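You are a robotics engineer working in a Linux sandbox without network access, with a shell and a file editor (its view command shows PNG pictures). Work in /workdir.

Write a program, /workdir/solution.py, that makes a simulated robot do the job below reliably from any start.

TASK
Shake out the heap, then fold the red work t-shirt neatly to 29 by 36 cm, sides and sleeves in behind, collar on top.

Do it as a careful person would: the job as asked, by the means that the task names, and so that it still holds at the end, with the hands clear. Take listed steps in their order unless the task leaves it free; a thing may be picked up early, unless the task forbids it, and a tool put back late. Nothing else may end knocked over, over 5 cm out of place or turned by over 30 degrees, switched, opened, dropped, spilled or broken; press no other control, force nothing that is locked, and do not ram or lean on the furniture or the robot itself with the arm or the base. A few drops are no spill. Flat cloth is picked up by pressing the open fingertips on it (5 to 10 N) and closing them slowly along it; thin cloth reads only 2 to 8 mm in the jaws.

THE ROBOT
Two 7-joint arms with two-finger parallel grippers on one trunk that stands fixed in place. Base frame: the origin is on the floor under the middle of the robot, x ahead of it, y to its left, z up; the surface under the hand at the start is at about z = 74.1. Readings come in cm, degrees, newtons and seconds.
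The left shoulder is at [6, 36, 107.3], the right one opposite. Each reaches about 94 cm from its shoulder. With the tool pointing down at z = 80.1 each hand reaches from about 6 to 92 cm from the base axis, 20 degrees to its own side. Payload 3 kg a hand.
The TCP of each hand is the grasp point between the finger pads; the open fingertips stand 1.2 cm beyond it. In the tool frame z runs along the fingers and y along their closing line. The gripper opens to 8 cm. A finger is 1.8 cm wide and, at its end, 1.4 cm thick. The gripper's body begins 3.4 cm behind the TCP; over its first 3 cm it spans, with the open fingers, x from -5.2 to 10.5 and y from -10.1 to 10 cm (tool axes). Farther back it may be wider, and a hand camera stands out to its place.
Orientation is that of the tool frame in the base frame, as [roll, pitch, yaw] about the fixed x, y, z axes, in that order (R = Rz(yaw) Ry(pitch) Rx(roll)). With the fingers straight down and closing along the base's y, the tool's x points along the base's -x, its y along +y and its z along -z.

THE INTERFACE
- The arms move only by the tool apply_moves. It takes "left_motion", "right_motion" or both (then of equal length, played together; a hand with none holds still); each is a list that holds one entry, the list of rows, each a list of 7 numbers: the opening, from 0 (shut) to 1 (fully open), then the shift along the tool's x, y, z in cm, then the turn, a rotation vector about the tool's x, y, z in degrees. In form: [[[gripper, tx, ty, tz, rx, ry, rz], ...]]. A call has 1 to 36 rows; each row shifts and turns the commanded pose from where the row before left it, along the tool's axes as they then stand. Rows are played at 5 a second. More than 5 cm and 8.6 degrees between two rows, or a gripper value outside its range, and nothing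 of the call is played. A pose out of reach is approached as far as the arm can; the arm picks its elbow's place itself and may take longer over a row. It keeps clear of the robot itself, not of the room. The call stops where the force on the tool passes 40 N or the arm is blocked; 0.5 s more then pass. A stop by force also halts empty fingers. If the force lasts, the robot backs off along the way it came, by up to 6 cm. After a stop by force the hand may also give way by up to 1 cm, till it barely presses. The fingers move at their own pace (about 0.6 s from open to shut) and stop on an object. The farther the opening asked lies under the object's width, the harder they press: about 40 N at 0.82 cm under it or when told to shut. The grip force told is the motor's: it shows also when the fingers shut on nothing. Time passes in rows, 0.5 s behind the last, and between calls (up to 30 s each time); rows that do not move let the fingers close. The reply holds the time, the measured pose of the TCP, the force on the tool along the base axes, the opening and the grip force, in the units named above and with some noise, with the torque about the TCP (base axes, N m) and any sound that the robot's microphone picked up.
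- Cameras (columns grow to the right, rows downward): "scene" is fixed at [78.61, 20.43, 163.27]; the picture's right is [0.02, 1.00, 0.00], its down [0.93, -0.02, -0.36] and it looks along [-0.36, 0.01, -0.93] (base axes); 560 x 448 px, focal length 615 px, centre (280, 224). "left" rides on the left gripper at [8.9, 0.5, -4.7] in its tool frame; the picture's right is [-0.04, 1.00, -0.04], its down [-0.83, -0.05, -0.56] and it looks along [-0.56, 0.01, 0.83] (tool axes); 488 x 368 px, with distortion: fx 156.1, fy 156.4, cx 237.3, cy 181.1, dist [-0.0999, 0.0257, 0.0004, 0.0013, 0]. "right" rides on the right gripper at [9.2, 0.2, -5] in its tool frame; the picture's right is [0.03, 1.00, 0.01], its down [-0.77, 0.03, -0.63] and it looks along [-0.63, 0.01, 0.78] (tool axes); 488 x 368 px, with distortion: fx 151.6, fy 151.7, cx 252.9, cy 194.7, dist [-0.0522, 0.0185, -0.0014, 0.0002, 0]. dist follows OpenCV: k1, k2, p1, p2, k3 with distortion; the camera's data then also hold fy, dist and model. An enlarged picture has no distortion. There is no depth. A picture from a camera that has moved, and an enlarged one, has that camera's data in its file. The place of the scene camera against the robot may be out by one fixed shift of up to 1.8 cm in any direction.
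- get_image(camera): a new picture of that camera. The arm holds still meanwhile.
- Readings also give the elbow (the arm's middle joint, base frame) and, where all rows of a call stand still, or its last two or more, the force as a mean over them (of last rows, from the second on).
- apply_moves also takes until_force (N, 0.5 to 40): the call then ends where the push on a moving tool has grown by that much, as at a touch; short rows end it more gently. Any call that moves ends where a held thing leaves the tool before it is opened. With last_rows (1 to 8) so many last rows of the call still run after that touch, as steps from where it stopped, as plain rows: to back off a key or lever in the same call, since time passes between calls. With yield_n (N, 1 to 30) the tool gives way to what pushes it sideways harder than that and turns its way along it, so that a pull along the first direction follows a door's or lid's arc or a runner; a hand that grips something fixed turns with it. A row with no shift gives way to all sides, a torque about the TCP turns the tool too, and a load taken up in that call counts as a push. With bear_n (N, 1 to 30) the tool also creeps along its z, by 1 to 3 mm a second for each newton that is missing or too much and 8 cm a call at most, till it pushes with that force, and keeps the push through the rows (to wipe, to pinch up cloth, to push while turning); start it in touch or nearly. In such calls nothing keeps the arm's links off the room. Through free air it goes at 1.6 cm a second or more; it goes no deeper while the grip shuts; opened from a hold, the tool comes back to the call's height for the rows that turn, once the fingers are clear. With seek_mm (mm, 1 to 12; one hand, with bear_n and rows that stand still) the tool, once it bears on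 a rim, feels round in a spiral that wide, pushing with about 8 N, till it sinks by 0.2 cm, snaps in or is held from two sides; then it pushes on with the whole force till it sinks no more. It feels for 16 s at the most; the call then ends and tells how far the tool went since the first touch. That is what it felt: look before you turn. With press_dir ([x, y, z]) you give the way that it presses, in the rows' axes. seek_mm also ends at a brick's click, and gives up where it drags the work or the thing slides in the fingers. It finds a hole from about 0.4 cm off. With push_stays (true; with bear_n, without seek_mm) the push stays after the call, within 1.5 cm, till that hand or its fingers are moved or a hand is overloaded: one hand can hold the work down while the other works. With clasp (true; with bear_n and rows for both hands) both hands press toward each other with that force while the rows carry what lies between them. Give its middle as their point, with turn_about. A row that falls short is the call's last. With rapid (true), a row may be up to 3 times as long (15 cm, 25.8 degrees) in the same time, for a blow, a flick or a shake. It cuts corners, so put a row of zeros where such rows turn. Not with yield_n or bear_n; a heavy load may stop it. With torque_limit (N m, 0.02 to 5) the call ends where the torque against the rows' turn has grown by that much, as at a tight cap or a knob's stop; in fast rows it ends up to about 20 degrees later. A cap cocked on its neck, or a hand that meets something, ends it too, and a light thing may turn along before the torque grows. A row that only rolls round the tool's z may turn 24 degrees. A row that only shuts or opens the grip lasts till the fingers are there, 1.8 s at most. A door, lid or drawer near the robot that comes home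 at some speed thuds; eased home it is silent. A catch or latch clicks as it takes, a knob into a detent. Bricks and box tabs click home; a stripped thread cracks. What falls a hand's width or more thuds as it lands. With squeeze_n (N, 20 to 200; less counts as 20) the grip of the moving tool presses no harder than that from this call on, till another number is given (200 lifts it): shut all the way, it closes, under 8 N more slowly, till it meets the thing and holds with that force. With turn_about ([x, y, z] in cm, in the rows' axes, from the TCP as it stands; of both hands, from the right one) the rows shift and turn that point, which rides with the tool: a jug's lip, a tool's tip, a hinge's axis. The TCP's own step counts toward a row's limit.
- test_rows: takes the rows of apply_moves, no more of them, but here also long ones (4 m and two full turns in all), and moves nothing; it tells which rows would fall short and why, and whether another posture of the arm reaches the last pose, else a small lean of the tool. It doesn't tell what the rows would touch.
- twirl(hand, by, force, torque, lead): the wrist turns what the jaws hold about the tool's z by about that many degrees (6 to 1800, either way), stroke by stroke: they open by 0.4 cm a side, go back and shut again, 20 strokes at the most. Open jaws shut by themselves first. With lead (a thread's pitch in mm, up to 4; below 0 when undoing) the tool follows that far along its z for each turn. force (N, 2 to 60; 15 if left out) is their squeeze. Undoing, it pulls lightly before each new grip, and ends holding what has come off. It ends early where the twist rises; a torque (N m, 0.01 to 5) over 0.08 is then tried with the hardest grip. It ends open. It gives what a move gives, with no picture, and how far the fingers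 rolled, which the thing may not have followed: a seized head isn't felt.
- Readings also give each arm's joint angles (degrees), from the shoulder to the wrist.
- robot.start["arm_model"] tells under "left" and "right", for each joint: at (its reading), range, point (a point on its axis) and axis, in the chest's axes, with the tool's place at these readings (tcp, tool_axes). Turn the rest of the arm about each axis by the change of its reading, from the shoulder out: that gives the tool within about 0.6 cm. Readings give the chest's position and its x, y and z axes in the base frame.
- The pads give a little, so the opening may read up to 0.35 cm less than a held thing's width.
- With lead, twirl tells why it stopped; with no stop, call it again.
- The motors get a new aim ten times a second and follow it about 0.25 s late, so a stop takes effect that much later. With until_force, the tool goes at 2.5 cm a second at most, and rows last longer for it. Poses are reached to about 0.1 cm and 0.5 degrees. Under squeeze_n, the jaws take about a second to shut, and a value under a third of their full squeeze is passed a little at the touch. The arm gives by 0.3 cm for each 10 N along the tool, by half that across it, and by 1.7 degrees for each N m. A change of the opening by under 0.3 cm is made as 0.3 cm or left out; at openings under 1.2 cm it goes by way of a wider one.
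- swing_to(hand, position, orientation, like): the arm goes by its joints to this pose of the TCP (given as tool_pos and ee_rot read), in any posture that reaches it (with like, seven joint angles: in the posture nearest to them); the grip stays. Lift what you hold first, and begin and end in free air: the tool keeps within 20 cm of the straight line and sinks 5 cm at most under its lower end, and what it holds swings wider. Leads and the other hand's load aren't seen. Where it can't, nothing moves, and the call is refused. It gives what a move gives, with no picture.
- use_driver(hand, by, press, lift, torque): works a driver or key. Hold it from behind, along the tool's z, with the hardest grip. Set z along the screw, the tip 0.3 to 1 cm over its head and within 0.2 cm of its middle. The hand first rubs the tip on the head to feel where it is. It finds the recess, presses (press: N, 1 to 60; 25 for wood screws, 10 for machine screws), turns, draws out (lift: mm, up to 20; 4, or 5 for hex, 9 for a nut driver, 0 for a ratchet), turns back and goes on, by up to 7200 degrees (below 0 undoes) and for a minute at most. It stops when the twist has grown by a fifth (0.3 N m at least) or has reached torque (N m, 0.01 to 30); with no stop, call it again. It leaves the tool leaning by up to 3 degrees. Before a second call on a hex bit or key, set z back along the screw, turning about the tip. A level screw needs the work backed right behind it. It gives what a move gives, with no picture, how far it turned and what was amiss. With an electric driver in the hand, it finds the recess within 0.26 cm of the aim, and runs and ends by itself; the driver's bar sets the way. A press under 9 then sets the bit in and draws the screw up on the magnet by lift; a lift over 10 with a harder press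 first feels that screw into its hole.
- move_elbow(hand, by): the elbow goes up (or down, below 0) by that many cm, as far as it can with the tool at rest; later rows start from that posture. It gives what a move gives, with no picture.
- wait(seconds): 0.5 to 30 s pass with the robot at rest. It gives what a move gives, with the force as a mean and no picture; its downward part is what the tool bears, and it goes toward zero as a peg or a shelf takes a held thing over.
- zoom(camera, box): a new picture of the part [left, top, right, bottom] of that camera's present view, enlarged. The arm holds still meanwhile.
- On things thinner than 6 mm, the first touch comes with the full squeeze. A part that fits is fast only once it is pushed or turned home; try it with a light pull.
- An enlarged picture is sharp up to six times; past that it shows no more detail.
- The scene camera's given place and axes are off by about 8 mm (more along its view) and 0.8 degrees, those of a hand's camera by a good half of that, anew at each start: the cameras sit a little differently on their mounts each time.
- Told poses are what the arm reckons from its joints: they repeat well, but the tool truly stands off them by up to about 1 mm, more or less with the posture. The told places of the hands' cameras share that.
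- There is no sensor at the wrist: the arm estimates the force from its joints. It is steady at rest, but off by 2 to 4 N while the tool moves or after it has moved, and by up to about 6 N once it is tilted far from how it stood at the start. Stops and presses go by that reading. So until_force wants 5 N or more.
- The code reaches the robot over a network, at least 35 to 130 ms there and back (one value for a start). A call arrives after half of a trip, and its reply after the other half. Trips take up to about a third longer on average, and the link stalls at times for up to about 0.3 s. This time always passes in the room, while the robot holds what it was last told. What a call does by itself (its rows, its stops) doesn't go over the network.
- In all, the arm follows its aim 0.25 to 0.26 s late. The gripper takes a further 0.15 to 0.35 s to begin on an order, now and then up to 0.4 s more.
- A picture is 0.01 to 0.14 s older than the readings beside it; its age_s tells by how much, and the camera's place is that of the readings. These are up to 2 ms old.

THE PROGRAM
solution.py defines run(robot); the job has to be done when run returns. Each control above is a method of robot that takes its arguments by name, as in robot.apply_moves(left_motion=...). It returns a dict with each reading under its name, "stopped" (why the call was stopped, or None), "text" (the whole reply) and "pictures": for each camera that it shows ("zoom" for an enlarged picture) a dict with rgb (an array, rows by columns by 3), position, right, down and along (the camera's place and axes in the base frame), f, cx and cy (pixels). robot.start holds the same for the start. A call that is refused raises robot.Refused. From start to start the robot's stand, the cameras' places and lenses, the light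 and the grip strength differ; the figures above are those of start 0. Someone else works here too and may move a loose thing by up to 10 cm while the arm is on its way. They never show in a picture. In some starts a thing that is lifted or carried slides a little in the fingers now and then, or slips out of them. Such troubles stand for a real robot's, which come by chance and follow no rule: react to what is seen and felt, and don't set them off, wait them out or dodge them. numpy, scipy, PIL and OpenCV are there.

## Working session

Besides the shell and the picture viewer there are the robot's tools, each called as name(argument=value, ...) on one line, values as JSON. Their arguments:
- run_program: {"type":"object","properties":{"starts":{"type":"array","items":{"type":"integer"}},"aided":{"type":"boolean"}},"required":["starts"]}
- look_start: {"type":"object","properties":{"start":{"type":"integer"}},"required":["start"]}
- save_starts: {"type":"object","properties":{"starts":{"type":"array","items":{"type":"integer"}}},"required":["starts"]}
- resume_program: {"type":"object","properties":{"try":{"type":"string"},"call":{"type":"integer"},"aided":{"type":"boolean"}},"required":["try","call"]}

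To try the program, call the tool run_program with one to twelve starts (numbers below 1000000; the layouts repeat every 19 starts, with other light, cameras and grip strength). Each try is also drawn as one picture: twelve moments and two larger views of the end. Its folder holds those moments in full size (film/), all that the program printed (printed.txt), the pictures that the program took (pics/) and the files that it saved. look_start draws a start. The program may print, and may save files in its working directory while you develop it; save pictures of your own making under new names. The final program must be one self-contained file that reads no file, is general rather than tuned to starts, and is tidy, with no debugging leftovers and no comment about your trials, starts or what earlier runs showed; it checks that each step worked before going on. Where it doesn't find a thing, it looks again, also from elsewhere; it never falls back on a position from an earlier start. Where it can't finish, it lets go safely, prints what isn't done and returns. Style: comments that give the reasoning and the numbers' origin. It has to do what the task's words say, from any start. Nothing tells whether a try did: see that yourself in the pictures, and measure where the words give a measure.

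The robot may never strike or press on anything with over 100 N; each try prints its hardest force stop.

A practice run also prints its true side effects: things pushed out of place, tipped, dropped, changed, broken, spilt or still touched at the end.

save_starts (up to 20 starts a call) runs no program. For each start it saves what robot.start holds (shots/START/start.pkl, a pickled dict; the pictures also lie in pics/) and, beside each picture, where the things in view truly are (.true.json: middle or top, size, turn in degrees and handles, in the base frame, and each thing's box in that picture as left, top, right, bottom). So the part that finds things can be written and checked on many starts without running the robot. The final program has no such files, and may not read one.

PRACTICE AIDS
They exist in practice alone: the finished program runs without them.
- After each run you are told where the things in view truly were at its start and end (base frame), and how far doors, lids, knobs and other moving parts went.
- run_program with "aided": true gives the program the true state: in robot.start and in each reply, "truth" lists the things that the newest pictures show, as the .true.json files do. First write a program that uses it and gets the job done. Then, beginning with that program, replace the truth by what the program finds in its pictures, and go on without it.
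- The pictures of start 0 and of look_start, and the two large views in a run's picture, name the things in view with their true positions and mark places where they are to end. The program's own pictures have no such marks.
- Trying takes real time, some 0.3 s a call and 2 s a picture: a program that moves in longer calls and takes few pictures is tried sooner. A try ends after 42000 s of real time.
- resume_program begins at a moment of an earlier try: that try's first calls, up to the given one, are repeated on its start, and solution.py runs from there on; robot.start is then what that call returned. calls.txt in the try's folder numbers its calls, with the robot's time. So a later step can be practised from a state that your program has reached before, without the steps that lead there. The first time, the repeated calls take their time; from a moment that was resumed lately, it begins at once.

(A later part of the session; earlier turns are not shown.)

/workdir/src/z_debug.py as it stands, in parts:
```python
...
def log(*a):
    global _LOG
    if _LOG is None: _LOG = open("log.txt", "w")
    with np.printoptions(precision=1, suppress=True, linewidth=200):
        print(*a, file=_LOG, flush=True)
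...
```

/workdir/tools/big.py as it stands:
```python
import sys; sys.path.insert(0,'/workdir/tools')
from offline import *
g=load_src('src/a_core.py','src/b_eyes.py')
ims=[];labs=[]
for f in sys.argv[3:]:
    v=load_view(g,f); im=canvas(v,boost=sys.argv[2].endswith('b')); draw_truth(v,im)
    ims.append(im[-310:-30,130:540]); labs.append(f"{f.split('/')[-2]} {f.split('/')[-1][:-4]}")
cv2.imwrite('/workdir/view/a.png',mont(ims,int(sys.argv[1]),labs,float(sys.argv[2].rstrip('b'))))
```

View /workdir/view/a.png

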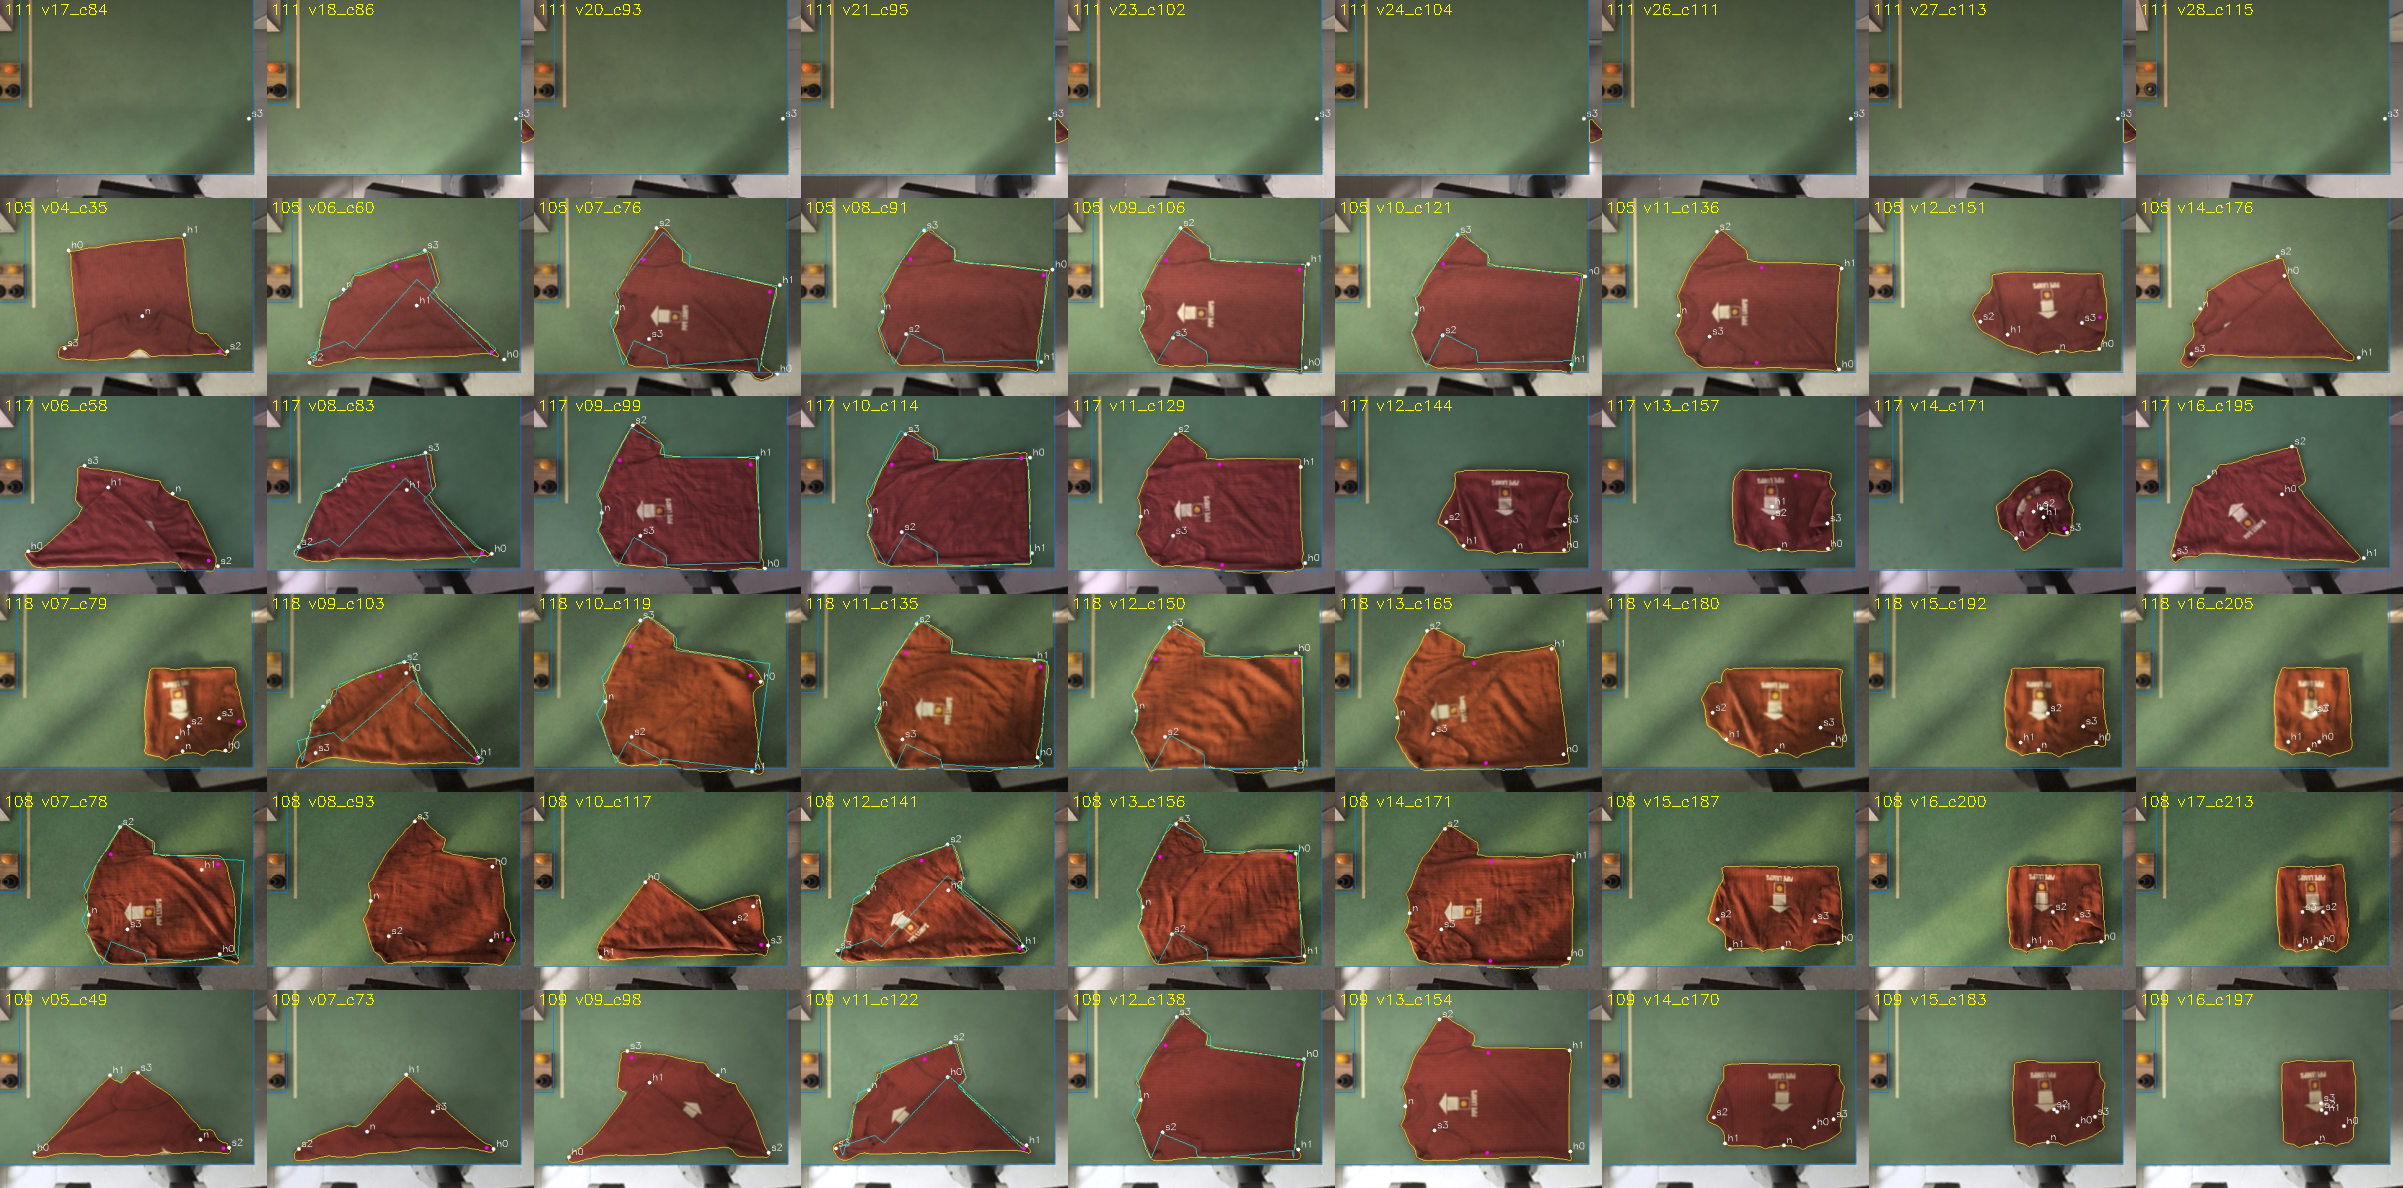

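```bash
cd /workdir && awk '/ACT stretch/{f=1} f{print} /MISHAP the shirt/{if(f) exit}' runs/014_start111/log.txt | grep -v LAY | sed "s/'k': .*'top'/top/" | cut -c1-230 | sed -n 8,62p; ls runs/014_start111/film runs/014_start111/pics | head -40
```

```text
      r [13.8, 24.9, 22.0] F [-1.1, 0.3, 0.8] gap 8.01 q [53, 18, 1, 110, 0, 51, -52]
      T {'c': [[13.9, 87.1, 1.7], [16.5, 64.0, 0.1], [6.4, 27.9, 0.1], [17.8, 39.3, 3.7]], 'neck': [16.8, 24.0, 1.7], 'open': 0.32, top: 4.8}
[35] apply_moves step/shake_out/pinch/play [3] {} t=90.6 real=1503 
      r [13.9, 25.0, 10.3] F [0.4, -1.7, -0.6] gap 4.99 q [52, 30, 2, 112, -1, 37, -52]
[36] apply_moves step/shake_out/pinch/play [2] {} t=91.7 real=1533 
      r [13.8, 24.9, 2.2] F [-0.2, -0.4, 0.0] gap 4.99 q [53, 40, 1, 110, -1, 29, -52]
      T {'c': [[13.9, 87.1, 1.7], [16.5, 64.0, 0.1], [6.4, 27.9, 0.1], [17.8, 39.3, 3.7]], 'neck': [16.8, 23.8, 0.9], 'open': 0.32, top: 4.8}
[37] apply_moves step/shake_out/pinch/play [3] {'until_force': 9} t=93.2 real=1577 STOP stopped in row 3 (right hand): the force on the tool changed by as much as was asked; the commanded pose now lies on the row's line, as far al
      r [13.9, 25.0, 1.6] F [1.4, -1.8, 1.9] gap 4.99 q [53, 40, 1, 109, -1, 29, -52]
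      T {'c': [[13.9, 87.1, 1.7], [16.5, 64.0, 0.1], [6.4, 27.9, 0.1], [17.8, 39.3, 3.7]], 'neck': [16.8, 23.8, 0.3], 'open': 0.32, top: 4.8}
[38] apply_moves step/shake_out/pinch/play [1] {} t=93.9 real=1600 
      r [13.9, 25.0, 1.6] F [0.2, -2.8, 6.9] gap 4.99 q [53, 40, 1, 109, -1, 29, -52]
      T {'c': [[13.9, 87.1, 1.7], [16.5, 64.0, 0.1], [6.4, 27.9, 0.1], [17.8, 39.3, 3.7]], 'neck': [16.8, 23.8, 0.2], 'open': 0.32, top: 4.8}
[39] apply_moves step/shake_out/pinch/play [3] {} t=101.3 real=1815 
      r [13.8, 25.0, 1.6] F [-0.8, -0.6, 8.4] gap 0.81 q [53, 40, 1, 109, -1, 29, -51]
      T {'c': [[13.9, 87.1, 1.7], [16.5, 64.0, 0.1], [6.6, 27.9, 0.1], [17.9, 39.3, 3.6]], 'neck': [14.9, 23.5, 0.3], 'open': 0.31, top: 4.8}
[40] apply_moves step/shake_out/hang/play [11, 11] {'rapid': True} t=104.0 real=1882 
      l [21.8, 72.6, 62.0] F [0.9, -1.3, -1.3] gap 0.62 q [-2, -40, -22, 121, -24, 64, 18]
      r [21.7, 11.3, 62.0] F [0.1, 1.5, -2.5] gap 0.47 q [50, -10, -8, 100, -2, 56, 1]
      T {'c': [[21.3, 72.1, 60.0], [20.5, 62.2, 31.8], [23.1, 15.8, 39.4], [23.4, 32.3, 33.1]], 'neck': [23.8, 10.2, 60.6], 'open': 0.17, top: 64.1}
[41] apply_moves step/shake_out/hang/play [21, 21] {'until_force': 6} t=106.1 real=1915 STOP stopped in row 8 (right hand): the force on the tool changed by as much as was asked; the commanded pose now lies on the row's line, as f
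      l [21.9, 75.3, 61.9] F [-0.6, -2.8, 0.0] gap 0.62 q [-2, -39, -25, 120, -24, 62, 15]
      r [21.7, 8.6, 62.0] F [-1.6, 5.4, -1.3] gap 0.47 q [53, -13, -13, 102, -3, 55, 0]
      T {'c': [[21.4, 74.8, 59.9], [21.0, 61.2, 33.2], [22.8, 17.6, 40.3], [22.4, 34.4, 37.2]], 'neck': [24.1, 8.2, 60.5], 'open': 0.16, top: 64.3}
  TAUT 61.5 66.7
[42] apply_moves step/shake_out/hang/play [9, 9] {'rapid': True} t=108.6 real=1951 
      l [21.9, 74.5, 62.1] F [0.7, -1.7, -0.1] gap 0.62 q [-2, -39, -23, 120, -24, 63, 17]
      r [22.0, 9.3, 62.1] F [-1.5, 3.9, -0.3] gap 0.47 q [50, -11, -10, 101, -3, 56, 2]
      T {'c': [[21.4, 74.1, 60.1], [20.7, 61.5, 32.9], [24.0, 18.1, 38.9], [22.6, 34.3, 35.8]], 'neck': [24.3, 8.6, 60.5], 'open': 0.15, top: 64.2}
[43] apply_moves step/shake_out/fling/play [13, 13] {'rapid': True} t=112.1 real=2015 
      l [6.9, 77.2, 2.4] F [1.4, -0.7, 2.7] gap 0.6 q [-25, 18, -16, 157, 52, 6, -39]
      r [6.9, 11.9, 2.3] F [0.3, 1.7, 0.3] gap 0.44 q [56, 26, -5, 139, 8, 14, -6]
      T {'c': [[6.1, 75.9, 1.0], [32.1, 67.1, 0.2], [28.7, 21.2, 0.6], [33.3, 37.8, 0.2]], 'neck': [8.6, 11.2, 0.8], 'open': 0.45, top: 4.8}
[44] apply_moves step/shake_out/fling/release/play [1, 1] {} t=117.7 real=2089 
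      l [6.9, 77.2, 2.2] F [1.5, -0.2, 1.2] gap 3.51 q [-26, 19, -16, 157, 53, 6, -39]
      r [6.9, 11.9, 2.3] F [0.2, 0.5, -0.5] gap 3.56 q [56, 26, -5, 139, 8, 15, -6]
      T {'c': [[6.5, 75.6, 1.6], [32.1, 67.1, 0.2], [28.6, 21.2, 0.7], [33.3, 37.8, 0.2]], 'neck': [9.3, 11.1, 1.0], 'open': 0.49, top: 4.5}
[45] apply_moves step/shake_out/fling/release/play [4, 4] {'rapid': True} t=119.4 real=2112 
      l [10.2, 80.6, 18.1] F [0.0, 0.0, 1.5] gap 3.51 q [-7, -14, -50, 154, -19, 36, 13]
      r [6.9, 11.9, 18.1] F [0.2, 2.5, -1.0] gap 3.56 q [59, 2, -9, 140, 0, 37, 0]
      T {'c': [[6.9, 73.4, 2.0], [31.6, 63.1, 0.2], [22.1, 15.8, 0.2], [31.0, 33.9, 0.2]], 'neck': [9.1, 12.7, 12.7], 'open': 0.45, top: 19.7}
[46] swing_to step/look/lookouts/park/swing [] {'hand': 'right'} t=123.2 real=2176 
      r [1.2, -40.3, 37.9] F [-1.2, 2.0, -0.7] gap 3.56 q [-8, -14, -38, 132, 39, 98, -131]
      T {'c': [[6.5, -29.7, -70.7], [19.8, -7.3, -71.0], [4.4, -12.4, -73.9], [22.5, 1.8, -73.9]], 'neck': [12.6, -32.4, -73.7], 'open': 0.19, top: -65.1}
[47] swing_to step/look/lookouts/swing [] {'hand': 'left'} t=128.3 real=2185 
      l [31.0, 48.0, 65.0] F [0.3, 0.8, 0.9] gap 3.51 q [-2, -20, -1, 99, -3, 78, -173]
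      T {'c': [[6.5, -29.7, -70.7], [19.8, -7.3, -71.0], [4.4, -12.4, -73.9], [22.5, 1.8, -73.9]], 'neck': [12.6, -32.4, -73.7], 'open': 0.19, top: -65.1}
[48] zoom step/look/top_view [] {'camera': 'left', 'box': [21, 21, 414, 252]} t=128.3 real=2186 
  VIEW v05_c48 area 0 pale 0.0
[49] swing_to step/look/lookouts/swing [] {'hand': 'left'} t=129.9 real=2187 
      l [19.9, 25.0, 65.0] F [0.6, 0.0, 1.2] gap 3.51 q [19, -21, 9, 99, -10, 85, -142]
[50] zoom step/look/top_view [] {'camera': 'left', 'box': [0, 0, 353, 230]} t=129.9 real=2188 
  VIEW v06_c50 area 40 pale 0.0
[51] swing_to step/look/lookouts/swing [] {'hand': 'left'} t=133.0 real=2190 
      l [20.0, 75.0, 65.0] F [-0.8, 0.4, 1.3] gap 3.51 q [-14, -28, -21, 103, 0, 83, -205]
runs/014_start111/film:
00_0s.png
01_21s.png
02_39s.png
03_63s.png
04_79s.png
05_93s.png
06_118s.png
07_136s.png
08_159s.png
09_189s.png
10_210s.png
11_246s.png

runs/014_start111/pics:
000_left.json
000_left.png
000_right.json
000_right.png
000_scene.json
000_scene.png
004_zoom.json
004_zoom.png
005_zoom.json
005_zoom.png
013_zoom.json
013_zoom.png
031_zoom.json
031_zoom.png
041_zoom.json
041_zoom.png
045_zoom.json
045_zoom.png
065_zoom.json
065_zoom.png
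067_zoom.json
067_zoom.png
069_zoom.json
069_zoom.png
076_zoom.json
```

View /workdir/runs/014_start111/film.png

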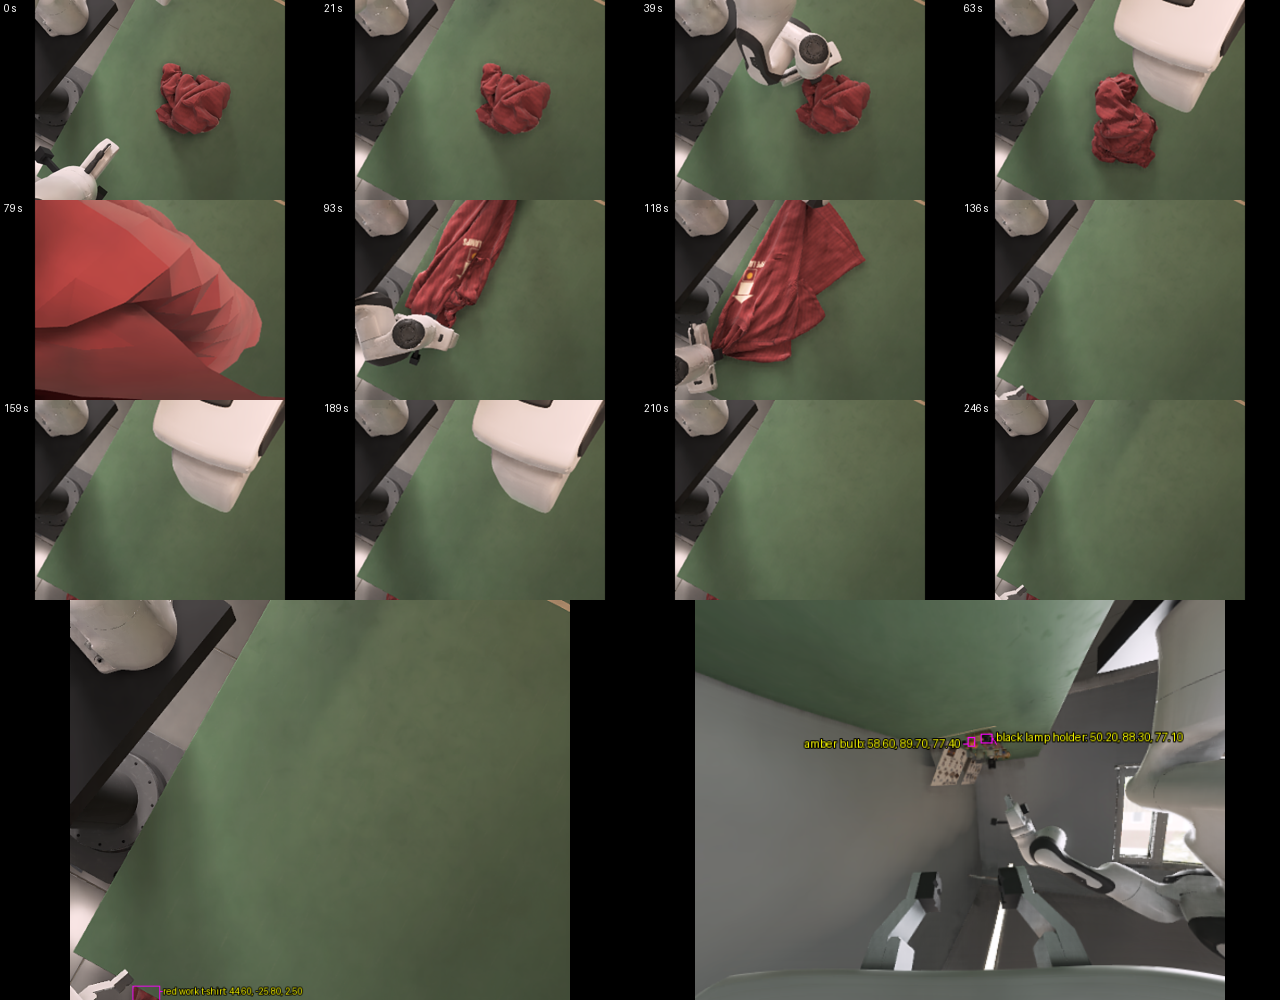

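```bash
cd /workdir && cat > tools/stage_views.py <<'E'
import sys,re
# usage: stage_views.py 'ACT half_fold' offset dirs -> pkl names of the view at offset from that action (0 = before, 1 = after)
for d in sys.argv[3:]:
    L=[l for l in open(d+'/log.txt') if l.startswith(('  VIEW','ACT'))]; V=[l.split()[1] for l in L if 'VIEW' in l]
    for i,l in enumerate(L):
        if l.strip()==sys.argv[1]:
            k=sum('VIEW' in x for x in L[:i])-1
            for o in sys.argv[2].split(','):
                if k+int(o)<len(V): print(f'{d}/{V[k+int(o)]}.pkl')
E
python tools/big.py 6 1.0b $(python tools/stage_views.py 'ACT half_fold' 0,1 runs/014_*); for d in runs/014_*; do echo == $d $(grep -oE "'open': [0-9.]+" $d/log.txt | sort -k2 -n | tail -1) $(grep -oE "'top': [0-9.]+" $d/log.txt | tail -1); grep -E "PACKET|FLAT" $d/log.txt | cut -c1-200; done
```

```text
== runs/014_start101 'open': 0.87 'top': 3.8
  FLAT [ 8.1 88.9 65.7 46.3  0.9] 0.886
  PACKET [40.8 31.1] [179.1  34.8  50.   23.3  25.5] fill 0.9
  PACKET [41.2 32.4] [179.4  35.   38.9  13.6  25.2] fill 0.92
  PACKET [41.5 30.5] [180.   34.5  28.4  15.   13.8] fill 0.94
== runs/014_start104 'open': 0.89 'top': 4.5
  FLAT [12.4 81.9 64.2 44.2  4.7] 0.848
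  FLAT [ 7.7 90.7 67.8 47.2  1.4] 0.946
  PACKET [40.6 31.2] [181.6  34.9  57.5  25.2  30.4] fill 0.86
  PACKET [40.5 32.4] [180.9  35.1  45.2  12.9  30.7] fill 0.85
  PACKET [41.4 30.5] [182.   35.4  29.2  14.7  14.9] fill 0.94
== runs/014_start105 'open': 0.87 'top': 6.6
  FLAT [11.  79.4 63.3 41.2  7.5] 0.775
  FLAT [ 8.2 88.1 65.8 43.4  2.5] 0.859
  FLAT [ 8.6 87.1 64.9 43.7  1.7] 0.846
  PACKET [40.2 30.2] [178.8  33.3  53.3  27.4  23.9] fill 0.84
== runs/014_start108 'open': 0.86 'top': 4.0
  FLAT [ 6.6 94.1 60.  52.7 20.1] 0.787
  FLAT [ 7.  89.2 67.5 46.5  2.1] 0.909
  PACKET [40.2 30.8] [180.   34.2  53.3  26.7  25. ] fill 0.89
  PACKET [40.7 33. ] [181.5  34.8  38.1  13.8  24.6] fill 0.94
  PACKET [40.3 31.4] [181.5  34.8  27.8  14.5  13.5] fill 0.94
== runs/014_start109 'open': 0.88 'top': 4.6
  FLAT [ 8.2 89.2 67.8 44.7  1.9] 0.924
  PACKET [40.5 29.6] [179.3  34.4  53.5  27.4  24. ] fill 0.88
  PACKET [41.2 31.5] [180.   34.2  36.4  12.8  23.5] fill 0.91
  PACKET [41.5 30.3] [180.9  34.7  29.2  13.3  16.2] fill 0.95
== runs/014_start110 'open': 0.88 'top': 3.4
  FLAT [ 6.7 89.7 66.4 47.7  3.2] 0.94
  PACKET [41.2 29. ] [180.   36.   58.6  27.7  26.8] fill 0.82
  PACKET [41.8 31.2] [181.3  36.1  40.4  12.6  26.4] fill 0.87
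  PACKET [41.9 29.4] [182.1  36.   30.   14.   16.3] fill 0.95
== runs/014_start111 'open': 0.49 'top': 19.7
== runs/014_start113 'open': 0.87 'top': 3.8
  FLAT [ 9.8 89.5 65.1 48.1  3.2] 0.908
  PACKET [41.  28.3] [180.   36.7  60.   28.   29.3] fill 0.81
  PACKET [41.1 30.3] [181.   36.3  43.2  11.9  30.6] fill 0.84
  PACKET [41.3 28.8] [181.3  36.5  29.2  12.5  17.1] fill 0.93
== runs/014_start115 'open': 0.85 'top': 4.0
  FLAT [ 9.  90.  66.  45.5  0.7] 0.907
  PACKET [39.5 30.2] [180.   36.   59.   29.5  26.2] fill 0.82
  PACKET [40. 32.] [180.   36.2  39.7  12.5  26. ] fill 0.86
  PACKET [40.1 30.4] [178.4  36.4  30.5  13.2  17.6] fill 0.91
== runs/014_start116 'open': 0.85 'top': 3.7
  FLAT [13.3 78.9 65.8 46.8  3.2] 0.899
  PACKET [39.9 27.2] [179.5  35.4  58.2  29.2  25.6] fill 0.83
  PACKET [40.2 29.6] [181.6  35.1  39.6  11.8  26.2] fill 0.87
  PACKET [40.4 27.4] [180.7  35.1  30.   12.9  17.2] fill 0.95
== runs/014_start117 'open': 0.87 'top': 3.1
  FLAT [10.  93.7 65.  47.8  3.7] 0.888
  FLAT [ 7.9 91.3 66.5 46.4  2.2] 0.89
  PACKET [40.3 33.5] [178.9  33.9  52.9  24.   26. ] fill 0.87
  PACKET [40.5 34. ] [180.   33.   40.7  15.7  24.5] fill 0.94
== runs/014_start118 'open': 0.88 'top': 4.9
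  FLAT [ 9.1 89.3 67.1 46.5  0.2] 0.947
  PACKET [40.  29.2] [180.   36.5  57.4  27.5  26.5] fill 0.84
  PACKET [40.4 30.7] [180.8  37.1  40.2  13.3  25.5] fill 0.86
  FLAT [ 7.3 83.1 67.2 48.3 10.1] 0.943
  FLAT [ 7.6 96.9 68.3 47.9  2.4] 0.952
  PACKET [40.5 32.7] [180.   36.2  56.5  27.5  26.7] fill 0.84
  PACKET [40.6 33.8] [180.5  36.1  40.3  13.6  26. ] fill 0.9
  PACKET [40.6 31.7] [179.2  35.8  30.2  14.2  16.2] fill 0.93
```

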